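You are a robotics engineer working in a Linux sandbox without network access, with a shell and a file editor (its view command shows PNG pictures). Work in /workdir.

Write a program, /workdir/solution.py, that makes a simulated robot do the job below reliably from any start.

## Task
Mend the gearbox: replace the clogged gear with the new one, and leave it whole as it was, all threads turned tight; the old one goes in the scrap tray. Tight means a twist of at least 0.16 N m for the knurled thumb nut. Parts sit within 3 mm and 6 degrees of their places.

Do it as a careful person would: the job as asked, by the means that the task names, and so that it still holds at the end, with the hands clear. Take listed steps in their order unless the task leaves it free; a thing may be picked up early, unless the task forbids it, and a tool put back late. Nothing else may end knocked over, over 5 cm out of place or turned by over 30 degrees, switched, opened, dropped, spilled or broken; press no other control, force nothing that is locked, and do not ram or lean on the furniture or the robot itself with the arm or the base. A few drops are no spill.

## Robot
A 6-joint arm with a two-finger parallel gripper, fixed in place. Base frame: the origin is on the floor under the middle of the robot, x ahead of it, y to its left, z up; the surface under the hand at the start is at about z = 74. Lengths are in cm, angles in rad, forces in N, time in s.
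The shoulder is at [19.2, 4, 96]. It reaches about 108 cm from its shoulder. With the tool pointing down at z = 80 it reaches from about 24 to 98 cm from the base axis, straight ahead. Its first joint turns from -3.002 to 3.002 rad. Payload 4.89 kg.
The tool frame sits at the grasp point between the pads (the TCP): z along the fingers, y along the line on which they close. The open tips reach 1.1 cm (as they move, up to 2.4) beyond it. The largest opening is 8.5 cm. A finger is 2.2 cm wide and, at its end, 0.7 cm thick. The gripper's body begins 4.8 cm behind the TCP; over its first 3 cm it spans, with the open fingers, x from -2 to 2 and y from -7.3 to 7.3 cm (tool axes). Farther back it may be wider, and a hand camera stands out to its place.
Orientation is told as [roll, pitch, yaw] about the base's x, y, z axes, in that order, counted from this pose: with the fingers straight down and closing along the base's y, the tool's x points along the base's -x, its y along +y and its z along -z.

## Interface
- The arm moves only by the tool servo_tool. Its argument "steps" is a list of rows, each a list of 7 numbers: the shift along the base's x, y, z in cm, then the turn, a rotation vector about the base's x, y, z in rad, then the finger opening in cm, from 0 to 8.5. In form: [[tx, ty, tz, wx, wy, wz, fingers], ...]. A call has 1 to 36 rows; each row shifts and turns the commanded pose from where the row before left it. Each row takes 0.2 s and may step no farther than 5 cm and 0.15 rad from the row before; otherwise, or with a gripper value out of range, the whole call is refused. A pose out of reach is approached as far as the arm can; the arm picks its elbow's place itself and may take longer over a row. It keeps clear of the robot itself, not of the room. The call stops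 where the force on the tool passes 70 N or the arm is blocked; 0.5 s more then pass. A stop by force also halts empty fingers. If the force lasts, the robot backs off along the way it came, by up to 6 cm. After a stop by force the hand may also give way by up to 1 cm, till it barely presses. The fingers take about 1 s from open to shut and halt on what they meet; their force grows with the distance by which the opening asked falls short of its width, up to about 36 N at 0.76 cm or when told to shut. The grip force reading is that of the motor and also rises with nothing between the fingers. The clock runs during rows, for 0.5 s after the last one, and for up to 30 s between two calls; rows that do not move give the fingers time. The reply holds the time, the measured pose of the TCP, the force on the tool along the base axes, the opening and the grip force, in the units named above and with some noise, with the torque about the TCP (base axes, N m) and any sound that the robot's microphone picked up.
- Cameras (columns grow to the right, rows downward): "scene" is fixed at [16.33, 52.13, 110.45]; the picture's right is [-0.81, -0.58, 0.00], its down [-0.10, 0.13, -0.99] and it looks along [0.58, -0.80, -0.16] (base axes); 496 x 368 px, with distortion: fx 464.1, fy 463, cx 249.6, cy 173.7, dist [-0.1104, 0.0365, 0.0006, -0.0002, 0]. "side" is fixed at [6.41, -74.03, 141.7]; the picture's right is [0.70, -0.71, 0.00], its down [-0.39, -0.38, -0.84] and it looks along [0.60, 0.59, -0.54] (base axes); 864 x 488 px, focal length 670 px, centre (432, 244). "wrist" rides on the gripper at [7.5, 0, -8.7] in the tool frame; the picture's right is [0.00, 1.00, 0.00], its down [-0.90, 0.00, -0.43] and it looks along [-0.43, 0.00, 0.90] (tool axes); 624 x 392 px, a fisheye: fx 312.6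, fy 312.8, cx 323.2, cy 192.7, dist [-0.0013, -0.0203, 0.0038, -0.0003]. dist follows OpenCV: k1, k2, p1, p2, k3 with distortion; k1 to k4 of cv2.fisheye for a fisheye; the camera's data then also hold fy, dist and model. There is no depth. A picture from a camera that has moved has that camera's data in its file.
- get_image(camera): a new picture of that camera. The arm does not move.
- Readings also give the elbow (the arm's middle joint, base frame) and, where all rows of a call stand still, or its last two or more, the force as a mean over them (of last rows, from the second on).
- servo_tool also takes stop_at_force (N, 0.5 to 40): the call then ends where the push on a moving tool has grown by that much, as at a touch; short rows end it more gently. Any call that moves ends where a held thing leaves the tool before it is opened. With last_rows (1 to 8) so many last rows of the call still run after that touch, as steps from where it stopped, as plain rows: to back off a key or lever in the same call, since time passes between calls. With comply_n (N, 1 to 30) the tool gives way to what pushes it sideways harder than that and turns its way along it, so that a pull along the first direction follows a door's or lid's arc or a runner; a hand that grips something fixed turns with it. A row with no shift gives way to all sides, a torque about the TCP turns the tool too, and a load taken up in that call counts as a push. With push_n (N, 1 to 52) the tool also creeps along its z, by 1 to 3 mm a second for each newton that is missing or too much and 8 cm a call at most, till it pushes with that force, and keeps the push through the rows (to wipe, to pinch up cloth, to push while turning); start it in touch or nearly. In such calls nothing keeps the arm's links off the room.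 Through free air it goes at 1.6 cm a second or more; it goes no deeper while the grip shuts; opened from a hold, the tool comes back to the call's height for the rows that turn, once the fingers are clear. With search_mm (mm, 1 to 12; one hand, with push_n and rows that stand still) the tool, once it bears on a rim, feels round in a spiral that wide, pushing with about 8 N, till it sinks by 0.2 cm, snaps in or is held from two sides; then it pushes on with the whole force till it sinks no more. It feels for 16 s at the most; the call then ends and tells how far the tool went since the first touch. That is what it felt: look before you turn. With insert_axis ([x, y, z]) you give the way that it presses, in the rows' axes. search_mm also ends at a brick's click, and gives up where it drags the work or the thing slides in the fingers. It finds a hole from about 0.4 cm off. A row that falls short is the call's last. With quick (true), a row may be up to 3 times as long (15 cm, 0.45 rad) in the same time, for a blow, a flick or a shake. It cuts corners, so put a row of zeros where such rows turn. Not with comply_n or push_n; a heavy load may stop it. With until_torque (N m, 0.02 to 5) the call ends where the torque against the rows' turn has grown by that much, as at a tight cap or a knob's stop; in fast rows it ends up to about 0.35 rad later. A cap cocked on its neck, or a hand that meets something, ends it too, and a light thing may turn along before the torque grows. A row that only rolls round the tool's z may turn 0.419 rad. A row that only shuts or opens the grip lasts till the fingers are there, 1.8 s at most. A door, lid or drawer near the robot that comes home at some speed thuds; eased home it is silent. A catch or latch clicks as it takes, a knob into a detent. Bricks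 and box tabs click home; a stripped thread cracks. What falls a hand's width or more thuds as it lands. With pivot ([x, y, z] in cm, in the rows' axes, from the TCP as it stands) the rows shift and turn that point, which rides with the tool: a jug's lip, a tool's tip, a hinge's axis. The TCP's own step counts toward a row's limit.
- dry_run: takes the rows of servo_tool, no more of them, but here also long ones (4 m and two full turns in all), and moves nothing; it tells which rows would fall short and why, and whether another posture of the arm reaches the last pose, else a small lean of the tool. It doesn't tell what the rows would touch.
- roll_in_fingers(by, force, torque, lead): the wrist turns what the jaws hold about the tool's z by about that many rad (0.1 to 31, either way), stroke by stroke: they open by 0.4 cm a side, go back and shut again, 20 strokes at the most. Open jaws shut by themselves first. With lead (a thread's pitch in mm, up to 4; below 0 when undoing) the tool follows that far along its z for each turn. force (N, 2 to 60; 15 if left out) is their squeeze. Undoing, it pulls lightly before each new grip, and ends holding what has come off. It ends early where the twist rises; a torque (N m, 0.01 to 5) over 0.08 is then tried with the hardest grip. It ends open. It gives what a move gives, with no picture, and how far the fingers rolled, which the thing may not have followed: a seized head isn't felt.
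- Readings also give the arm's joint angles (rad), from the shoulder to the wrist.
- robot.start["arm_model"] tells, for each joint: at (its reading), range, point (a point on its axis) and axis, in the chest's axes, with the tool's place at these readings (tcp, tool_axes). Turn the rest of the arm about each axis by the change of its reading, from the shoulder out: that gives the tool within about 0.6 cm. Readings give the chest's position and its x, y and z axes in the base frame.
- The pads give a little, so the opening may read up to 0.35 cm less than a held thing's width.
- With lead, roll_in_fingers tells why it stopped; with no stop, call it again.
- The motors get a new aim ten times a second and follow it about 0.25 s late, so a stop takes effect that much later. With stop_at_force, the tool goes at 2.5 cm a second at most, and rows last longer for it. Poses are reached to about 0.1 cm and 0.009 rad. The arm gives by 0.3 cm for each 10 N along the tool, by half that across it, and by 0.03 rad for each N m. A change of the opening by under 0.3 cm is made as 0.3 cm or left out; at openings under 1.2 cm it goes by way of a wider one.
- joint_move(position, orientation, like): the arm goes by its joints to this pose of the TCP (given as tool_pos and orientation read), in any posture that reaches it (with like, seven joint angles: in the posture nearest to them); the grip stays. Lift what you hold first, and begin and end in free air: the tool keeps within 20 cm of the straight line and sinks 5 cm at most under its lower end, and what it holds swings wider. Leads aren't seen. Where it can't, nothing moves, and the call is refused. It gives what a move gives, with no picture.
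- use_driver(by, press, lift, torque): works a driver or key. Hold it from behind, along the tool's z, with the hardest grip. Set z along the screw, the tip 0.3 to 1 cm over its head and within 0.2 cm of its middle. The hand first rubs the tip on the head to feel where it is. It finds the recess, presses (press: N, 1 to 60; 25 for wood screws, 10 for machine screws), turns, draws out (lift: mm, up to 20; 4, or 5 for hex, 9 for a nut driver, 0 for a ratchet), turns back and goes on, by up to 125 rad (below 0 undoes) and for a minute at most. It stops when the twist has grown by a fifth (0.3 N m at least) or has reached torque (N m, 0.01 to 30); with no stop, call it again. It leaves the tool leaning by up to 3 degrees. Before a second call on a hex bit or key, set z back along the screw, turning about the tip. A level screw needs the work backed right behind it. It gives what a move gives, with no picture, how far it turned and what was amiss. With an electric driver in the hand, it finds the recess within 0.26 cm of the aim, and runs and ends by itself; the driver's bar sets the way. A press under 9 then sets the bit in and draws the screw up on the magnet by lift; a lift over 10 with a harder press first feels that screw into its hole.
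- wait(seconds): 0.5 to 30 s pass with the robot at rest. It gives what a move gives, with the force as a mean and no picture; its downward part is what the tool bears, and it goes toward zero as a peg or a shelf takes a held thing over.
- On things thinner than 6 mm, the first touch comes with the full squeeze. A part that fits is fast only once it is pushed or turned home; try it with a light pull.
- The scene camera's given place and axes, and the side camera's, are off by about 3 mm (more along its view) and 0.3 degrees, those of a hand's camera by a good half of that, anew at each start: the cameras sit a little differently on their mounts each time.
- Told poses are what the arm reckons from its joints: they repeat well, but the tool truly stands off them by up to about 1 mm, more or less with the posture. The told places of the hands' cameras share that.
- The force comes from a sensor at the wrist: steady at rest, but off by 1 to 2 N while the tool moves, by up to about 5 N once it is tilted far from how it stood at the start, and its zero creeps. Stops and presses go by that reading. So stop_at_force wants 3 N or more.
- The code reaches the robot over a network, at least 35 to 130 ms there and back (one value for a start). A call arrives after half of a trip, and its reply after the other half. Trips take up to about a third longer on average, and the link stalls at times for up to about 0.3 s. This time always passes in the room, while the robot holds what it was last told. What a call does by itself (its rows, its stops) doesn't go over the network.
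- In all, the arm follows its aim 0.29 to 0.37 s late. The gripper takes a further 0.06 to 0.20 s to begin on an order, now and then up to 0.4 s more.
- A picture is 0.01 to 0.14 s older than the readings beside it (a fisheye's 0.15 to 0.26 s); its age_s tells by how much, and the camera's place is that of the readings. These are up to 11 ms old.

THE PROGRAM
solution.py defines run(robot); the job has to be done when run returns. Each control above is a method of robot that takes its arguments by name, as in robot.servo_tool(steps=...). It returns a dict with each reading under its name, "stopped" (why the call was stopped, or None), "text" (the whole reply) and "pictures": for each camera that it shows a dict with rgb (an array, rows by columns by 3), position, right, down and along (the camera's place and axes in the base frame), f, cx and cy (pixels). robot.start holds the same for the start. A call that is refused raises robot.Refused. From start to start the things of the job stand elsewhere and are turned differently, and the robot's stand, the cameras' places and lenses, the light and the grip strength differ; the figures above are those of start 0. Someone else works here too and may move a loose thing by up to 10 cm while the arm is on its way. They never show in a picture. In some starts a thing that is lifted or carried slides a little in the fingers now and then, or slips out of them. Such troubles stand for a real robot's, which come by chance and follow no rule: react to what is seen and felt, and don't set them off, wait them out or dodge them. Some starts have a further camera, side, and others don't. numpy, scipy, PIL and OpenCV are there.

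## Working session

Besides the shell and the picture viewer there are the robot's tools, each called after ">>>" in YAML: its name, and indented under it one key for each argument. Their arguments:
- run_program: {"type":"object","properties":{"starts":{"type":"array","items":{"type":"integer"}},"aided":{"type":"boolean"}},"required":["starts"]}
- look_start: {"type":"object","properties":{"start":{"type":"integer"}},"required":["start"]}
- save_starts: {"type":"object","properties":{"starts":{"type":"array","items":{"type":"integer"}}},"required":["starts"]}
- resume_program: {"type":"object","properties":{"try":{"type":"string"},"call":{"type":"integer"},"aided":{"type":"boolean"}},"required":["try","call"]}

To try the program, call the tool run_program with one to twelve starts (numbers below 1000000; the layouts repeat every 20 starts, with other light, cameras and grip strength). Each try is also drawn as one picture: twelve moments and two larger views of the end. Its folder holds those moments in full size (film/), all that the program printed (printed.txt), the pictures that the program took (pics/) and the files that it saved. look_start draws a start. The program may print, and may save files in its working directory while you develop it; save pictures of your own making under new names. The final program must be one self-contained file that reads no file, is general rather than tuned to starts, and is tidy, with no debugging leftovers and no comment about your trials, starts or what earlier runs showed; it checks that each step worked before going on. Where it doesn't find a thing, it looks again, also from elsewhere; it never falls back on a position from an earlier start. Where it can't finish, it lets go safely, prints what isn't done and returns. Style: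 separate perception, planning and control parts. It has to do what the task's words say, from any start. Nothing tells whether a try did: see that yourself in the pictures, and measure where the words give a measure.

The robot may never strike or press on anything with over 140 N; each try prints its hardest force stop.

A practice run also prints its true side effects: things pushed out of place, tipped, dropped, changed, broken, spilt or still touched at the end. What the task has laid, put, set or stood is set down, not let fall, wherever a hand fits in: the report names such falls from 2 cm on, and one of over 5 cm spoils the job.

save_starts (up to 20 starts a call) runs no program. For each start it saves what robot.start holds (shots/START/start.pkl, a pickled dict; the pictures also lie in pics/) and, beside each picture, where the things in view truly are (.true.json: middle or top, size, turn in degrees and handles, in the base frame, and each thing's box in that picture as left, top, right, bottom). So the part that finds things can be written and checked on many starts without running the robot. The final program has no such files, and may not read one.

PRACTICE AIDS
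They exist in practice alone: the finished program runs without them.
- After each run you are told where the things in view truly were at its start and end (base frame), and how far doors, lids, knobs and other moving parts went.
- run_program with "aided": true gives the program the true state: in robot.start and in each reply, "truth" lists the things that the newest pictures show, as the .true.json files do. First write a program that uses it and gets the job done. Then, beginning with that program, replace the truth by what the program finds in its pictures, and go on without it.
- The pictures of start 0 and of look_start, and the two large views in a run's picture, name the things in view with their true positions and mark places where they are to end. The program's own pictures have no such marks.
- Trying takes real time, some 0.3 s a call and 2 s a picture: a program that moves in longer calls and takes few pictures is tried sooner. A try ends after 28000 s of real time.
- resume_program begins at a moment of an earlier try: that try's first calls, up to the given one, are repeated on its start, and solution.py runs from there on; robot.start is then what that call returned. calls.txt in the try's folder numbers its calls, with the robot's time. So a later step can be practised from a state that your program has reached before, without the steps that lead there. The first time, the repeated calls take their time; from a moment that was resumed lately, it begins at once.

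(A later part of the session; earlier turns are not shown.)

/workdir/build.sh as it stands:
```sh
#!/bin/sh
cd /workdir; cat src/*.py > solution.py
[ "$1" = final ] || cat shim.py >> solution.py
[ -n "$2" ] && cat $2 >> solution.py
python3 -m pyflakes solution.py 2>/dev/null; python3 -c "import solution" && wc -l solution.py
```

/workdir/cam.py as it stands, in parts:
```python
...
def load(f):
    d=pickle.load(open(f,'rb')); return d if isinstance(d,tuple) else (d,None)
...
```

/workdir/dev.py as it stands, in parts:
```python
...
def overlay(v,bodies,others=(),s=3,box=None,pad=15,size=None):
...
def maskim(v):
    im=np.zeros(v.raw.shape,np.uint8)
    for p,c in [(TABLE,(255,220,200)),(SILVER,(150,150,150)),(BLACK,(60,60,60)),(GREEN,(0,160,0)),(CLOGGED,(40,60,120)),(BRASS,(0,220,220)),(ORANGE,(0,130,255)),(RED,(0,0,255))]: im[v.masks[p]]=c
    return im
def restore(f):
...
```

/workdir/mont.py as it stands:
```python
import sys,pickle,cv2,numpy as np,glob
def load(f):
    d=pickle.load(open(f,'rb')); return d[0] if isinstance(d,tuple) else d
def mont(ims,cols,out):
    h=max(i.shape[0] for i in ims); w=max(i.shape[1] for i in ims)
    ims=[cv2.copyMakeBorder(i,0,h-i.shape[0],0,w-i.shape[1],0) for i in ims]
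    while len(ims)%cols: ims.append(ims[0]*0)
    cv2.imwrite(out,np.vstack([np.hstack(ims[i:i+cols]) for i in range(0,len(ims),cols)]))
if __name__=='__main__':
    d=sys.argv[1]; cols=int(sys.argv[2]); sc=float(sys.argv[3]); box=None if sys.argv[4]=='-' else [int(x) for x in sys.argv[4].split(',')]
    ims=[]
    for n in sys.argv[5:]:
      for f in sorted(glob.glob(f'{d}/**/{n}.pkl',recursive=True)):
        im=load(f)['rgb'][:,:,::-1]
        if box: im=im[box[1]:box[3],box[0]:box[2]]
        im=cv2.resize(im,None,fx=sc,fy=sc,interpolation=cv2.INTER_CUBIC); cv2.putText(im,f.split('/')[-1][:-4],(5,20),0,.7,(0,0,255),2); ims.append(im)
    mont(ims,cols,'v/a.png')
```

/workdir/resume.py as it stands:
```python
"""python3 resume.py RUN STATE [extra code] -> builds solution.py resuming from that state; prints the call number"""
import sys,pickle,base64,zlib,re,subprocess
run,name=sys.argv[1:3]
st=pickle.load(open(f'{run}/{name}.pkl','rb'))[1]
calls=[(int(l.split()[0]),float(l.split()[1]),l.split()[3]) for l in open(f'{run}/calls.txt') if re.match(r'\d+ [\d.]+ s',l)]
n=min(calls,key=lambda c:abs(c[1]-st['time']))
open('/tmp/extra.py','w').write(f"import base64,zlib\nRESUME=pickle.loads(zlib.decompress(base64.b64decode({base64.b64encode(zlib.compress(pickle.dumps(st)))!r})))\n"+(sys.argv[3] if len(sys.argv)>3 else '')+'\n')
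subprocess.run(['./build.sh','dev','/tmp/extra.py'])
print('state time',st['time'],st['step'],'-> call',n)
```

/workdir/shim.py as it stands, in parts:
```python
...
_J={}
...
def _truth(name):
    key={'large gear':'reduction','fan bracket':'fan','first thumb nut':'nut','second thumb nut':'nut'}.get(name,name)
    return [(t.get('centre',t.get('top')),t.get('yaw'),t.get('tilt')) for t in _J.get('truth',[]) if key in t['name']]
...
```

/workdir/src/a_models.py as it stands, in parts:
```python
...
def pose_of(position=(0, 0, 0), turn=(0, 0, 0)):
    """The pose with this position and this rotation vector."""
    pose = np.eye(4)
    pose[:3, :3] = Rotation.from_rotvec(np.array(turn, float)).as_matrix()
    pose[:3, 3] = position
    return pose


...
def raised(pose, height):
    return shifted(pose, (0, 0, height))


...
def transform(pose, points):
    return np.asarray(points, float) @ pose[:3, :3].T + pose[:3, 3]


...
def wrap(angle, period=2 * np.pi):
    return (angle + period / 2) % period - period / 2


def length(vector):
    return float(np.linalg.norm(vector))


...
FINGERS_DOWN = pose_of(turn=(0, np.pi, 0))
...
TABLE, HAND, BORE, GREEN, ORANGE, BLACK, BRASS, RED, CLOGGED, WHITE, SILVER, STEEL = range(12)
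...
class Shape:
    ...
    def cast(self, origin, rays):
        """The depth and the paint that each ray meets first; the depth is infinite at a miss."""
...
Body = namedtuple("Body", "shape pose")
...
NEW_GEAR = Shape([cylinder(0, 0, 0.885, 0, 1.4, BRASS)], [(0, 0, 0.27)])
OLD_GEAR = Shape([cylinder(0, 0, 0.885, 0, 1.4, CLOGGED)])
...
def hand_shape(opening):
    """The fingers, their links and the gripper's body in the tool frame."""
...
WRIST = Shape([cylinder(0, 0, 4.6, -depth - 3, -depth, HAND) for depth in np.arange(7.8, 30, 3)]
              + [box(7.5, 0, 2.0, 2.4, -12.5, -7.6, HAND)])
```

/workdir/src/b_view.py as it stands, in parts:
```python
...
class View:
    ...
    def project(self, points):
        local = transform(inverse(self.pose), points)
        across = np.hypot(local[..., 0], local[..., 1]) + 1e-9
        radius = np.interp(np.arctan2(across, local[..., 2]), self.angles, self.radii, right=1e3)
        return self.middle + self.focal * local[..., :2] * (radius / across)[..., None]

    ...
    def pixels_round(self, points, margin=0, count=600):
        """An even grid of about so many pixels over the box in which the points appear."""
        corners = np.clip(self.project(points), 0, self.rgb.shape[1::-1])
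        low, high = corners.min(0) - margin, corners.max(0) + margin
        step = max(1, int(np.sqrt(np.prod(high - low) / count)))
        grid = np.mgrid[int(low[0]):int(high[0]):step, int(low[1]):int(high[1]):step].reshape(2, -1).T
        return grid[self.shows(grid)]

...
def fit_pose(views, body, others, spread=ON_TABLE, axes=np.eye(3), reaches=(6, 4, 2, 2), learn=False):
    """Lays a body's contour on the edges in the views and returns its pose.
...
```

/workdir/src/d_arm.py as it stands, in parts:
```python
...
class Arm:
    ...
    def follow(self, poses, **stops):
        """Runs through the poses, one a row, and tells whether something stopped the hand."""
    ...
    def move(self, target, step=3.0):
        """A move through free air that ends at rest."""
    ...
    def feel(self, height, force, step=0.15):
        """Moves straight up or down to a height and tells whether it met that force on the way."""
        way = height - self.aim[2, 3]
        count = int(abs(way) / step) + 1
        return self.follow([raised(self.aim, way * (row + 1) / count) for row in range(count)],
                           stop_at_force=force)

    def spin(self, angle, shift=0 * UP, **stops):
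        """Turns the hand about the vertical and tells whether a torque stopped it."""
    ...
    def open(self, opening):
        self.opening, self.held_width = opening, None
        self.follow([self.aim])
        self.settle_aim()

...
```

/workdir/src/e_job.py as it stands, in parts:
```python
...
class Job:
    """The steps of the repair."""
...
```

View /workdir/v/a.png

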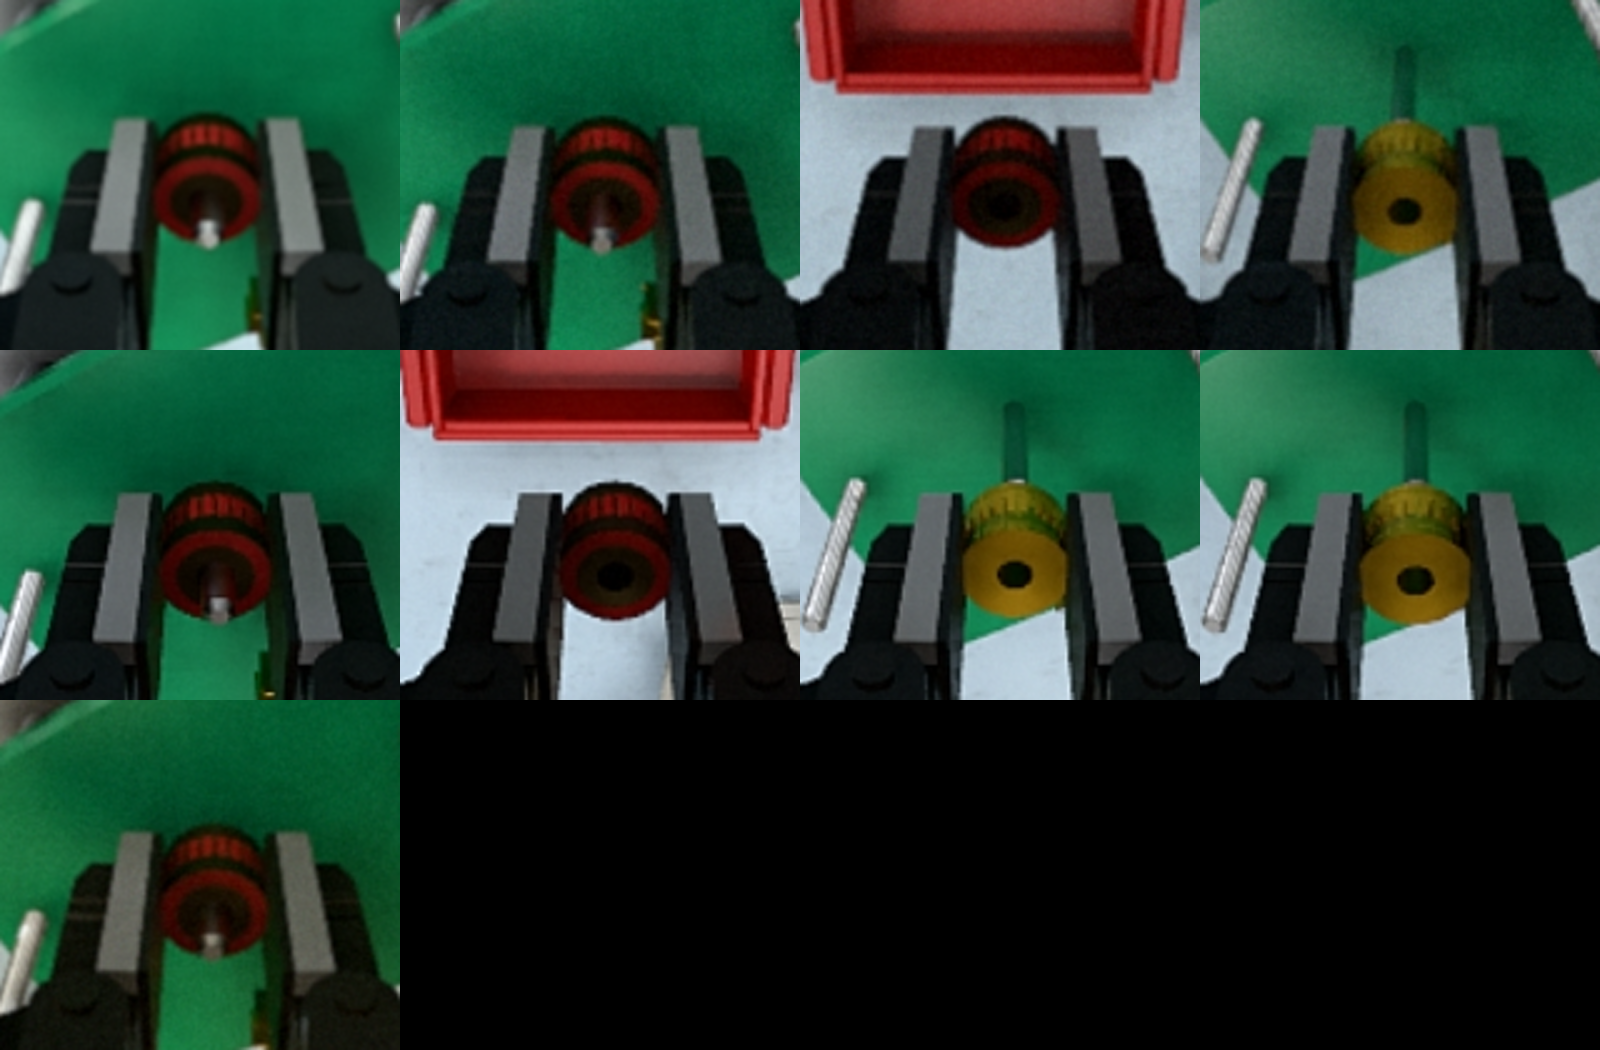

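```bash
cd /workdir && cat > /tmp/x.py <<'EOF'
def run(robot):
    j=Job(robot); a=j.arm; s=j.scene; wheel=s.stack[2]; base=s.grasp.tool
    def rep(tag):
        r=robot.get_image(camera='wrist'); _J['truth']=r['truth']
        print(tag,r['time'],a.reading['tool_pos'],a.reading['contact_force'],a.reading['ft_torque'],_truth('large gear'),_truth('filament guide'))
    def again(dz=0,g=0.0):
        a.feel(base[2,3],4); a.open(2.9); a.move(raised(base,dz)); a.opening=g; a.follow([a.aim]); a.follow([a.aim]*3); print('  grip',a.width,a.reading['gripper_force'],a.reading['contact_force'])
        a.feel(a.aim[2,3]+1.1,15,step=.4); rep(f'lifted dz={dz} g={g}')
    rep('start')
    a.spin(0.15); rep('twist'); a.spin(-0.15); rep('back')
    for k in range(2):
        again(); a.spin(0.15); rep('twist'); a.spin(-0.15); rep('back')
    for k in range(2): again(0.3)
    for k in range(2): again(0,1.5)
    for k in range(3): again()
EOF
python3 resume.py runs/019_start1 p013 "$(cat /tmp/x.py)"; grep -n " 34[5-9]\.[0-9] " runs/019_start1/calls.txt
```

```text
1528 solution.py
state time 348.1 take off the large gear -> call (159, 348.1, 'servo_tool')
157:157 345.4 s servo_tool
158:158 346.7 s servo_tool
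159:159 348.1 s servo_tool
160:160 348.2 s get_image
```

>>> resume_program:
  try: "runs/019_start1"
  call: 159
  aided: true

```text
start 1: the program crashed; ended at 348 s after 1 calls; force stops 0; side effects: ex gear is still touched; picture: runs/020_start1/film.png
truly, at the start (base frame, cm): new gear middle [66.8, -17.1, 74.7], turned -135.0 degrees; filament guide middle [58.0, -10.7, 80.7], turned -90.0 degrees; large reduction gear middle [58.0, -10.0, 82.4], turned -90.0 degrees; gear cover middle [58.0, -10.0, 82.6], turned -90.0 degrees; bracket fan middle [58.0, -10.0, 84.4], turned -90.0 degrees; knurled thumb nut middle [53.8, -10.0, 85.2], turned -90.0 degrees; knurled thumb nut middle [62.2, -10.0, 85.2], turned -90.0 degrees; scrap tray top [64.0, -40.0, 74.4], turned -90.0 degrees
truly, at the end (base frame, cm): new gear middle [66.8, -17.1, 74.7], turned -135.0 degrees; filament guide middle [58.0, -10.6, 81.8], turned -90.0 degrees; large reduction gear middle [58.0, -9.9, 83.5], turned -90.0 degrees; gear cover middle [42.1, 0.0, 75.1], turned -90.0 degrees; bracket fan middle [54.6, 8.1, 74.7], turned -91.0 degrees; knurled thumb nut middle [43.1, -11.5, 75.2], turned -102.0 degrees; knurled thumb nut middle [52.6, -24.0, 75.2], turned -104.0 degrees; clogged gear middle [58.0, -10.0, 80.5], turned -90.0 degrees; scrap tray top [64.0, -40.0, 74.4], turned -90.0 degrees; leaflet middle [81.6, -6.4, 87.3], turned -86.0 degrees; scrap tray middle [64.0, -40.0, 75.5], turned -90.0 degrees
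Traceback (most recent call last):
  File "solution.py", line 1522, in run
    rep('start')
    ~~~^^^^^^^^^
  File "solution.py", line 1518, in rep
    print(tag,r['time'],a.reading['tool_pos'],a.reading['contact_force'],a.reading['ft_torque'],_truth('large gear'),_truth('filament guide'))
              ~^^^^^^^^
KeyError: 'time'
```

```bash
cd /workdir && sed -i "s/r\['time'\],a.reading/a.reading['time'],a.reading/" /tmp/x.py && python3 resume.py runs/019_start1 p013 "$(cat /tmp/x.py)"
```

```text
1528 solution.py
state time 348.1 take off the large gear -> call (159, 348.1, 'servo_tool')
```

>>> resume_program:
  try: "runs/019_start1"
  call: 159
  aided: true

```text
start 1: the program ran to its end; ended at 438 s after 76 calls; force stops 0; side effects: ex gear is still touched; picture: runs/021_start1/film.png
truly, at the start (base frame, cm): new gear middle [66.8, -17.1, 74.7], turned -135.0 degrees; filament guide middle [58.0, -10.7, 80.7], turned -90.0 degrees; large reduction gear middle [58.0, -10.0, 82.4], turned -90.0 degrees; gear cover middle [58.0, -10.0, 82.6], turned -90.0 degrees; bracket fan middle [58.0, -10.0, 84.4], turned -90.0 degrees; knurled thumb nut middle [53.8, -10.0, 85.2], turned -90.0 degrees; knurled thumb nut middle [62.2, -10.0, 85.2], turned -90.0 degrees; scrap tray top [64.0, -40.0, 74.4], turned -90.0 degrees
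truly, at the end (base frame, cm): new gear middle [66.8, -17.1, 74.7], turned -135.0 degrees; filament guide middle [58.0, -10.7, 80.7], turned -90.0 degrees; large reduction gear middle [58.0, -9.9, 83.6], turned -90.0 degrees; gear cover middle [42.1, 0.0, 75.1], turned -90.0 degrees; bracket fan middle [54.6, 8.1, 74.7], turned -91.0 degrees; knurled thumb nut middle [43.1, -11.5, 75.2], turned -102.0 degrees; knurled thumb nut middle [52.6, -24.0, 75.2], turned -104.0 degrees; scrap tray top [64.0, -40.0, 74.4], turned -90.0 degrees; leaflet middle [81.6, -6.4, 87.3], turned -86.0 degrees; scrap tray middle [64.0, -40.0, 75.5], turned -90.0 degrees
 0.01] [([58.0, -9.9, 83.5], -90.0, 0)] [([57.9, -10.7, 80.7], -90.0, 0)]
  grip 1.81 33.7 [-0.6, 0.5, 0.3]
lifted dz=0 g=0.0 359.4 [57.94, -10.01, 85.8] [-0.5, 0.5, -0.2] [-0.09, -0.06, -0.02] [([58.0, -9.9, 83.5], -90.0, 0)] [([57.9, -10.7, 80.7], -90.0, 0)]
twist 360.5 [57.94, -10.02, 85.79] [-1.0, 0.6, -0.7] [-0.08, -0.13, 0.0] [([58.0, -9.9, 83.5], -82.0, 0)] [([57.9, -10.7, 80.7], -90.0, 0)]
   twist 0.0  -0.45
back 361.5 [57.93, -10.01, 85.78] [-0.4, 0.6, -0.2] [-0.08, -0.04, 0.0] [([58.0, -9.9, 83.5], -90.0, 0)] [([57.9, -10.7, 80.7], -90.0, 0)]
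  grip 1.81 34.2 [-0.5, -0.5, 2.9]
lifted dz=0 g=0.0 370.8 [57.94, -10.01, 85.8] [-0.6, 0.7, -0.4] [-0.12, -0.08, 0.01] [([58.0, -9.9, 83.5], -90.0, 0)] [([58.0, -10.7, 80.7], -91.0, 0)]
twist 371.8 [57.94, -10.01, 85.78] [-0.5, 0.5, 0.0] [-0.09, -0.06, -0.02] [([58.0, -9.9, 83.5], -82.0, 0)] [([58.0, -10.7, 80.7], -91.0, 0)]
   twist 0.03  -0.45
back 372.9 [57.94, -10.0, 85.77] [-0.5, 0.5, -0.3] [-0.08, -0.07, 0.03] [([58.0, -9.9, 83.4], -90.0, 0)] [([58.0, -10.7, 80.7], -91.0, 0)]
  grip 1.81 33.9 [-0.6, 0.7, 0.3]
lifted dz=0.3 g=0.0 381.9 [57.93, -10.05, 86.14] [-0.5, 0.6, 0.0] [-0.09, -0.06, -0.03] [([58.0, -9.9, 83.6], -91.0, 0)] [([58.0, -10.7, 80.7], -91.0, 0)]
[384.8]   touch(4) at [57.92, -10.03, 84.98] left 0.25 [-0.5, 0.2, 0.9]
  grip 1.81 34.4 [-0.6, 0.4, 0.4]
lifted dz=0.3 g=0.0 391.4 [57.91, -10.01, 86.11] [-0.9, 0.2, -0.2] [-0.03, -0.12, -0.01] [([58.0, -9.9, 83.6], -91.0, 0)] [([58.0, -10.7, 80.7], -91.0, 0)]
[394.3]   touch(4) at [57.9, -9.98, 84.96] left 0.23 [-0.3, 0.4, 0.8]
  grip 1.81 8.5 [-0.7, 0.3, 0.6]
lifted dz=0 g=1.5 400.9 [57.9, -10.01, 85.85] [-1.0, 0.2, -0.1] [-0.04, -0.12, 0.01] [([58.0, -9.9, 83.5], -91.0, 0)] [([58.0, -10.7, 80.7], -90.0, 0)]
  grip 1.81 6.8 [-0.9, 0.3, 1.1]
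lifted dz=0 g=1.5 410.0 [57.96, -10.06, 85.81] [-0.7, 0.5, -0.3] [-0.09, -0.09, 0.01] [([58.0, -10.0, 83.5], -90.0, 0)] [([58.0, -10.7, 81.7], -90.0, 0)]
  grip 1.81 34.0 [-1.0, -0.1, 1.4]
lifted dz=0 g=0.0 419.8 [57.99, -9.99, 85.75] [-0.6, 0.3, -0.9] [-0.05, -0.07, -0.01] [([58.0, -9.9, 83.4], -90.0, 0)] [([58.0, -10.7, 81.7], -90.0, 0)]
  grip 1.81 33.7 [-0.4, 0.2, 2.4]
lifted dz=0 g=0.0 429.1 [58.01, -9.99, 85.83] [-0.8, 0.7, -0.6] [-0.1, -0.1, -0.01] [([58.0, -9.9, 83.5], -90.0, 0)] [([58.0, -10.6, 81.7], -90.0, 0)]
  grip 1.81 33.5 [-1.0, 0.3, 0.4]
lifted dz=0 g=0.0 438.3 [57.97, -9.99, 85.88] [-0.9, 0.1, -0.2] [-0.02, -0.1, -0.01] [([58.0, -9.9, 83.6], -90.0, 0)] [([58.0, -10.7, 80.7], -90.0, 0)]
```

```bash
cd /workdir && cat runs/021_start1/printed.txt | cut -c1-220
```

```text
start 348.1 [57.93, -9.99, 85.87] [-1.0, 0.5, -1.0] [-0.07, -0.16, -0.01] [([58.0, -9.9, 83.5], -90.0, 0)] [([58.0, -10.6, 81.8], -90.0, 0)]
twist 349.1 [57.93, -10.0, 85.87] [-0.9, 0.2, -0.3] [-0.03, -0.14, 0.0] [([58.0, -9.9, 83.5], -82.0, 0)] [([57.9, -10.7, 80.7], -90.0, 0)]
   twist 0.01  -0.45
back 350.2 [57.92, -10.0, 85.86] [-0.9, 0.5, -0.2] [-0.08, -0.1, 0.01] [([58.0, -9.9, 83.5], -90.0, 0)] [([57.9, -10.7, 80.7], -90.0, 0)]
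  grip 1.81 33.7 [-0.6, 0.5, 0.3]
lifted dz=0 g=0.0 359.4 [57.94, -10.01, 85.8] [-0.5, 0.5, -0.2] [-0.09, -0.06, -0.02] [([58.0, -9.9, 83.5], -90.0, 0)] [([57.9, -10.7, 80.7], -90.0, 0)]
twist 360.5 [57.94, -10.02, 85.79] [-1.0, 0.6, -0.7] [-0.08, -0.13, 0.0] [([58.0, -9.9, 83.5], -82.0, 0)] [([57.9, -10.7, 80.7], -90.0, 0)]
   twist 0.0  -0.45
back 361.5 [57.93, -10.01, 85.78] [-0.4, 0.6, -0.2] [-0.08, -0.04, 0.0] [([58.0, -9.9, 83.5], -90.0, 0)] [([57.9, -10.7, 80.7], -90.0, 0)]
  grip 1.81 34.2 [-0.5, -0.5, 2.9]
lifted dz=0 g=0.0 370.8 [57.94, -10.01, 85.8] [-0.6, 0.7, -0.4] [-0.12, -0.08, 0.01] [([58.0, -9.9, 83.5], -90.0, 0)] [([58.0, -10.7, 80.7], -91.0, 0)]
twist 371.8 [57.94, -10.01, 85.78] [-0.5, 0.5, 0.0] [-0.09, -0.06, -0.02] [([58.0, -9.9, 83.5], -82.0, 0)] [([58.0, -10.7, 80.7], -91.0, 0)]
   twist 0.03  -0.45
back 372.9 [57.94, -10.0, 85.77] [-0.5, 0.5, -0.3] [-0.08, -0.07, 0.03] [([58.0, -9.9, 83.4], -90.0, 0)] [([58.0, -10.7, 80.7], -91.0, 0)]
  grip 1.81 33.9 [-0.6, 0.7, 0.3]
lifted dz=0.3 g=0.0 381.9 [57.93, -10.05, 86.14] [-0.5, 0.6, 0.0] [-0.09, -0.06, -0.03] [([58.0, -9.9, 83.6], -91.0, 0)] [([58.0, -10.7, 80.7], -91.0, 0)]
[384.8]   touch(4) at [57.92, -10.03, 84.98] left 0.25 [-0.5, 0.2, 0.9]
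  grip 1.81 34.4 [-0.6, 0.4, 0.4]
lifted dz=0.3 g=0.0 391.4 [57.91, -10.01, 86.11] [-0.9, 0.2, -0.2] [-0.03, -0.12, -0.01] [([58.0, -9.9, 83.6], -91.0, 0)] [([58.0, -10.7, 80.7], -91.0, 0)]
[394.3]   touch(4) at [57.9, -9.98, 84.96] left 0.23 [-0.3, 0.4, 0.8]
  grip 1.81 8.5 [-0.7, 0.3, 0.6]
lifted dz=0 g=1.5 400.9 [57.9, -10.01, 85.85] [-1.0, 0.2, -0.1] [-0.04, -0.12, 0.01] [([58.0, -9.9, 83.5], -91.0, 0)] [([58.0, -10.7, 80.7], -90.0, 0)]
  grip 1.81 6.8 [-0.9, 0.3, 1.1]
lifted dz=0 g=1.5 410.0 [57.96, -10.06, 85.81] [-0.7, 0.5, -0.3] [-0.09, -0.09, 0.01] [([58.0, -10.0, 83.5], -90.0, 0)] [([58.0, -10.7, 81.7], -90.0, 0)]
  grip 1.81 34.0 [-1.0, -0.1, 1.4]
lifted dz=0 g=0.0 419.8 [57.99, -9.99, 85.75] [-0.6, 0.3, -0.9] [-0.05, -0.07, -0.01] [([58.0, -9.9, 83.4], -90.0, 0)] [([58.0, -10.7, 81.7], -90.0, 0)]
  grip 1.81 33.7 [-0.4, 0.2, 2.4]
lifted dz=0 g=0.0 429.1 [58.01, -9.99, 85.83] [-0.8, 0.7, -0.6] [-0.1, -0.1, -0.01] [([58.0, -9.9, 83.5], -90.0, 0)] [([58.0, -10.6, 81.7], -90.0, 0)]
  grip 1.81 33.5 [-1.0, 0.3, 0.4]
lifted dz=0 g=0.0 438.3 [57.97, -9.99, 85.88] [-0.9, 0.1, -0.2] [-0.02, -0.1, -0.01] [([58.0, -9.9, 83.6], -90.0, 0)] [([58.0, -10.7, 80.7], -90.0, 0)]
```

```bash
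cd /workdir && cat > t5.py <<'EOF'
from dev import *
import json
st=pickle.load(open('shots/0/start.pkl','rb')); print(st['arm_model']); 
ims=[]
for n in (0,3,5,8):
  st=pickle.load(open(f'shots/{n}/start.pkl','rb'))
  for cam in ('side','scene'):
    if cam not in st['pictures']: continue
    p=st['pictures'][cam]; R=np.array([p['right'],p['down'],p['along']]); T=pose_of(st['tool_pos'])@FINGERS_DOWN
    im=cv2.resize(np.asarray(p['rgb'])[:,:,::-1],None,fx=2,fy=2,interpolation=cv2.INTER_CUBIC); A=[]
    for sh,col in((WRIST,(0,255,255)),(hand_shape(8.5),(255,0,255))):
        q=(transform(T,sh.skeleton)-p['position'])@R.T; uv,_=cv2.projectPoints(q,np.zeros(3),np.zeros(3),np.array([[p['f'],0,p['cx']],[0,p.get('fy',p['f']),p['cy']],[0,0,1]]),np.array(p.get('dist',[0]*5),float)); uv=uv[:,0]*2; A.append(uv)
        for u in uv[::2]:
            if abs(u).max()<3000: cv2.circle(im,tuple(u.astype(int)),1,col,-1)
    A=np.vstack(A); lo=np.maximum(A.min(0)-60,0).astype(int); hi=(A.max(0)+60).astype(int)
    if cam=='side': ims.append(im[lo[1]:hi[1],lo[0]:hi[0]])
mont(ims[:2],2,'v/a.png')
for n in range(20):
    for f in glob.glob(f'shots/{n}/pics/*scene.true.json'):
        print(n,[(t['centre'],t['size'],t['yaw']) for t in json.load(open(f)) if 'leaflet' in t['name']] if isinstance(json.load(open(f)),list) else list(json.load(open(f))))
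EOF
python3 t5.py
```

```text
{'at': [-1.27409, -0.11153, 0.0, 1.74446, 1.63293, 1.5708, -1.27426], 'range': [[-2.96706, 2.96706], [-1.65806, 1.95477], [0.0, 0.0], [0.03491, 2.86234], [-1.15192, 4.76475], [-2.96706, 2.96706], [-3.05433, 3.05433]], 'point': [[6.0, 0.0, 0.0], [19.2, 4.04, 0.0], [19.2, 4.04, 0.0], [5.29, 4.73, 42.24], [16.73, -32.68, 39.8], [28.87, -28.97, 39.8], [31.8, -38.53, 29.8]], 'axis': [[0.0, 0.0, 1.0], [0.9563, 0.2924, 0.0], [0.0, 0.0, 0.0], [0.9563, 0.2924, 0.0], [-0.9563, -0.2924, 0.0], [-0.2924, 0.9563, 0.0], [0.0, 0.0, -1.0]], 'slides': [False, False, False, False, False, False, False], 'tcp': [31.8, -38.53, 15.6], 'tool_axes': [[-1.0, -0.0001, 0.0], [-0.0001, 1.0, 0.0], [0.0, 0.0, -1.0]]}
0 ['time_s', 'things']
1 ['time_s', 'things']
2 ['time_s', 'things']
3 ['time_s', 'things']
4 ['time_s', 'things']
5 ['time_s', 'things']
6 ['time_s', 'things']
7 ['time_s', 'things']
8 ['time_s', 'things']
9 ['time_s', 'things']
10 ['time_s', 'things']
11 ['time_s', 'things']
12 ['time_s', 'things']
13 ['time_s', 'things']
14 ['time_s', 'things']
15 ['time_s', 'things']
16 ['time_s', 'things']
17 ['time_s', 'things']
18 ['time_s', 'things']
19 ['time_s', 'things']
```

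View /workdir/v/a.png

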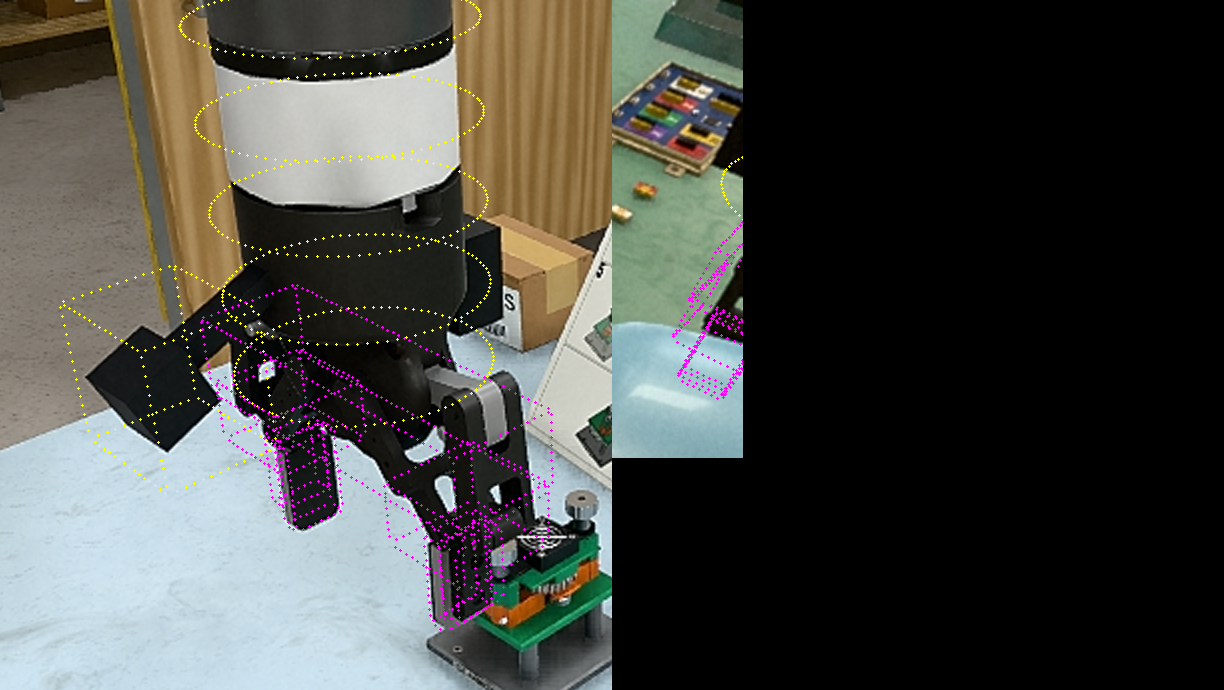

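```bash
cd /workdir && cat > t3.py <<'EOF'
from dev import *
ims=[]
def crop(f,c,r=45,k=4):
    s,v,st=restore(f); u=v.project(np.array(c,float)).astype(int); u=np.clip(u,r,(623-r,391-r)); sl=np.s_[u[1]-r:u[1]+r,u[0]-r:u[0]+r]
    k=360/(2*r)
    ims.append(cv2.resize(v.raw[sl][:,:,::-1],None,fx=k,fy=k,interpolation=cv2.INTER_CUBIC)); ims.append(cv2.resize(maskim(v)[sl],None,fx=k,fy=k,interpolation=cv2.INTER_NEAREST))
    print(f,[ (t['centre'],t['tilt']) for t in st['truth'] if 'clog' in t['name']])
crop('runs/019_start0/p023.pkl',(75.9,-8.9,74.7),30); crop('runs/019_start0/p024.pkl',(75.9,-8.9,74.7))
crop('runs/019_start3/p017.pkl',(58.4,-47.9,75.1),90); crop('runs/019_start3/p026.pkl',(58.4,-47.9,75.1),120)
crop('runs/019_start1/p024.pkl',(64,-40,75.1),100); crop('runs/019_start2/p019.pkl',(69,-40,75.1),100)
mont(ims,4,'v/a.png')
EOF
python3 t3.py; python3 - <<'EOF'
import json,glob
for n in range(20):
    L=[(t['centre'],t['size'],t['yaw']) for f in glob.glob(f'/workdir/shots/{n}/pics/*.true.json') for t in json.load(open(f))['things'] if 'leaflet' in t['name']]
    print(n,L[:1])
EOF
```

```text
runs/019_start0/p023.pkl [([75.9, -8.9, 74.7], 180)]
runs/019_start0/p024.pkl [([75.9, -8.9, 74.7], 180)]
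runs/019_start3/p017.pkl [([58.4, -47.9, 75.1], 0)]
runs/019_start3/p026.pkl [([58.4, -47.9, 75.1], 0)]
runs/019_start1/p024.pkl [([64.2, -40.1, 75.1], 0)]
runs/019_start2/p019.pkl [([69.1, -39.4, 75.1], 0)]
0 []
1 []
2 []
3 []
4 []
5 []
6 []
7 []
8 []
9 []
10 []
11 []
12 []
13 [([96.7, 0.2, 87.3], [42.0, 19.3, 26.5], -83.0)]
14 []
15 []
16 []
17 []
18 []
19 []
```

View /workdir/v/a.png

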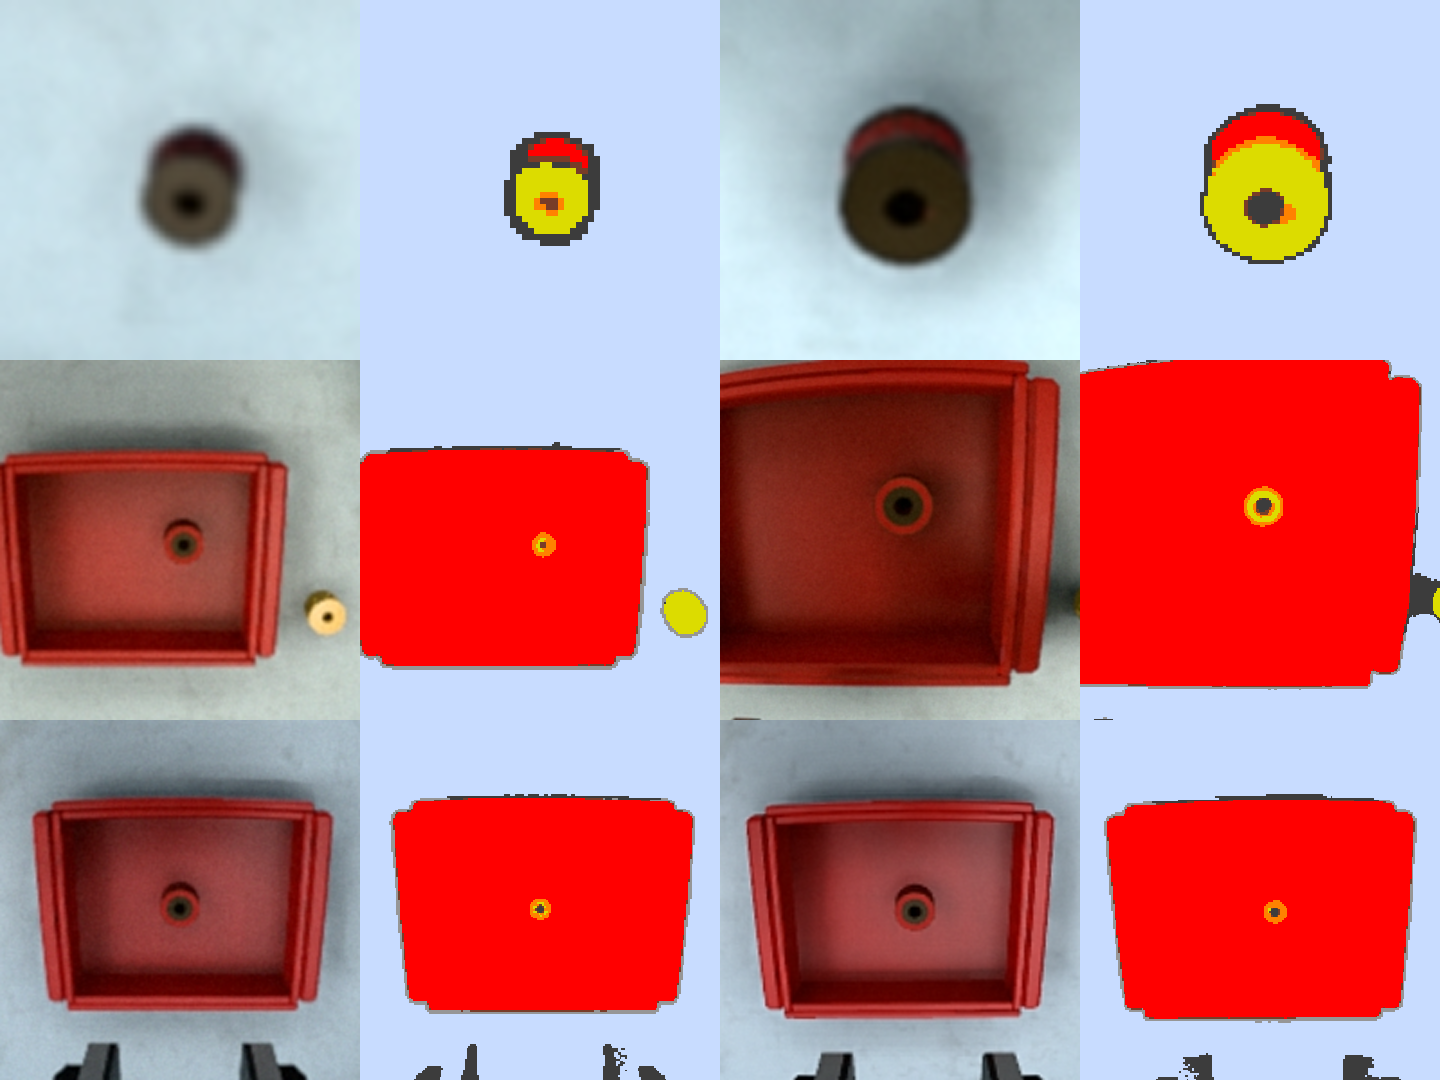

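```bash
cd /workdir && cat > t3.py <<'EOF'
from dev import *
def hsv(v):
    b=v.rgb.mean(2); table=np.median(v.rgb[b>0.6*np.percentile(b,90)],axis=0); r=(v.rgb+4)/(table+4); h=cv2.cvtColor(r,cv2.COLOR_RGB2HSV); h[...,0]=wrap(h[...,0],360); return h
ims=[]
for r in ['019_start0','019_start1','019_start2','019_start3']:
  for name,shape in (('new gear',NEW_GEAR),('clogged gear',OLD_GEAR)):
    k=0
    for f in sorted(glob.glob(f'runs/{r}/p0*.pkl'))[::2]:
        s,v,st=restore(f); T=[t for t in st['truth'] if t['name']==name]
        if not T or T[0]['centre'][2]>76 or length(T[0]['centre']-v.eye)>30: continue
        b=Body(shape,pose_of(np.array(T[0]['centre'])-[0,0,.7])); b=Body(shape,fit_pose([v],b,[],(.2,.2,.01,.001,.001,.01)))
        px=v.pixels_round(transform(b.pose,shape.skeleton)); d,p,o=v.cast(px,[b]); px=px[(o==0)&(p!=BORE)]
        if len(px)<100: continue
        h=hsv(v)[px[:,1],px[:,0]]; ol=h[h[:,0]>15]
        print(r,f[-8:],name,len(px),'hue',np.percentile(h[:,0],[5,50,95]).round(),'olive share',round(len(ol)/len(h),2),'sat',np.percentile(ol[:,1],[10,50,90]).round(2),'val',np.percentile(ol[:,2],[10,30,50,90]).round(2)); k+=1
        if name=='new gear' and length(T[0]['centre']-v.eye)<22: ims.append(overlay(v,[b],s=8,size=300,pad=6)*0+cv2.resize(v.raw[px[:,1].min()-6:px[:,1].max()+6,px[:,0].min()-6:px[:,0].max()+6,::-1],overlay(v,[b],s=8,size=300,pad=6).shape[1::-1],interpolation=cv2.INTER_CUBIC))
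        if k==4: break
s,v,st=restore('runs/019_start1/p025.pkl'); ims.append(cv2.resize(v.raw[140:220,283:363,::-1],(300,300),interpolation=cv2.INTER_CUBIC))
s,v,st=restore('runs/019_start2/p020.pkl'); ims.append(cv2.resize(v.raw[140:220,283:363,::-1],(300,300),interpolation=cv2.INTER_CUBIC))
s,v,st=restore('runs/019_start2/p024.pkl'); ims.append(cv2.resize(v.raw[150:230,283:363,::-1],(300,300),interpolation=cv2.INTER_CUBIC))
mont(ims,4,'v/a.png')
EOF
python3 t3.py
```

```text
019_start0 p011.pkl new gear 424 hue [28. 31. 43.] olive share 1.0 sat [0.28 0.33 0.73] val [0.58 0.7  1.12 1.22]
019_start0 p013.pkl new gear 456 hue [32. 36. 43.] olive share 1.0 sat [0.25 0.31 0.74] val [0.59 0.7  1.08 1.14]
019_start0 p015.pkl new gear 463 hue [28. 32. 43.] olive share 1.0 sat [0.29 0.36 0.72] val [0.58 0.69 1.09 1.23]
019_start0 p017.pkl new gear 549 hue [28. 32. 43.] olive share 1.0 sat [0.29 0.33 0.73] val [0.61 0.72 1.09 1.22]
019_start0 p031.pkl clogged gear 1088 hue [ 0. 34. 37.] olive share 0.75 sat [0.29 0.62 0.69] val [0.15 0.22 0.23 0.28]
019_start1 p005.pkl new gear 377 hue [32. 35. 40.] olive share 1.0 sat [0.26 0.29 0.43] val [0.79 1.38 1.46 1.47]
019_start1 p025.pkl new gear 1044 hue [39. 41. 47.] olive share 1.0 sat [0.49 0.86 0.93] val [0.49 0.57 0.64 0.94]Traceback (most recent call last):
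  File "/workdir/t3.py", line 15, in <module>
    print(r,f[-8:],name,len(px),'hue',np.percentile(h[:,0],[5,50,95]).round(),'olive share',round(len(ol)/len(h),2),'sat',np.percentile(ol[:,1],[10,50,90]).round(2),'val',np.percentile(ol[:,2],[10,30,50,90]).round(2)); k+=1
                                                                                                                          ~~~~~~~~~~~~~^^^^^^^^^^^^^^^^^^^^
    return _quantile_unchecked(
        a, q, axis, out, overwrite_input, method, keepdims, weights)
    return _ureduce(a,
                    func=_quantile_ureduce_func,
    ...<5 lines>...
                    overwrite_input=overwrite_input,
                    method=method)
    r = func(a, **kwargs)
    result = _quantile(arr,
                       quantiles=q,
    ...<2 lines>...
                       out=out,
                       weights=wgt)
    slices_having_nans = np.isnan(arr[-1, ...])
                                  ~~~^^^^^^^^^
IndexError: index -1 is out of bounds for axis 0 with size 0
```

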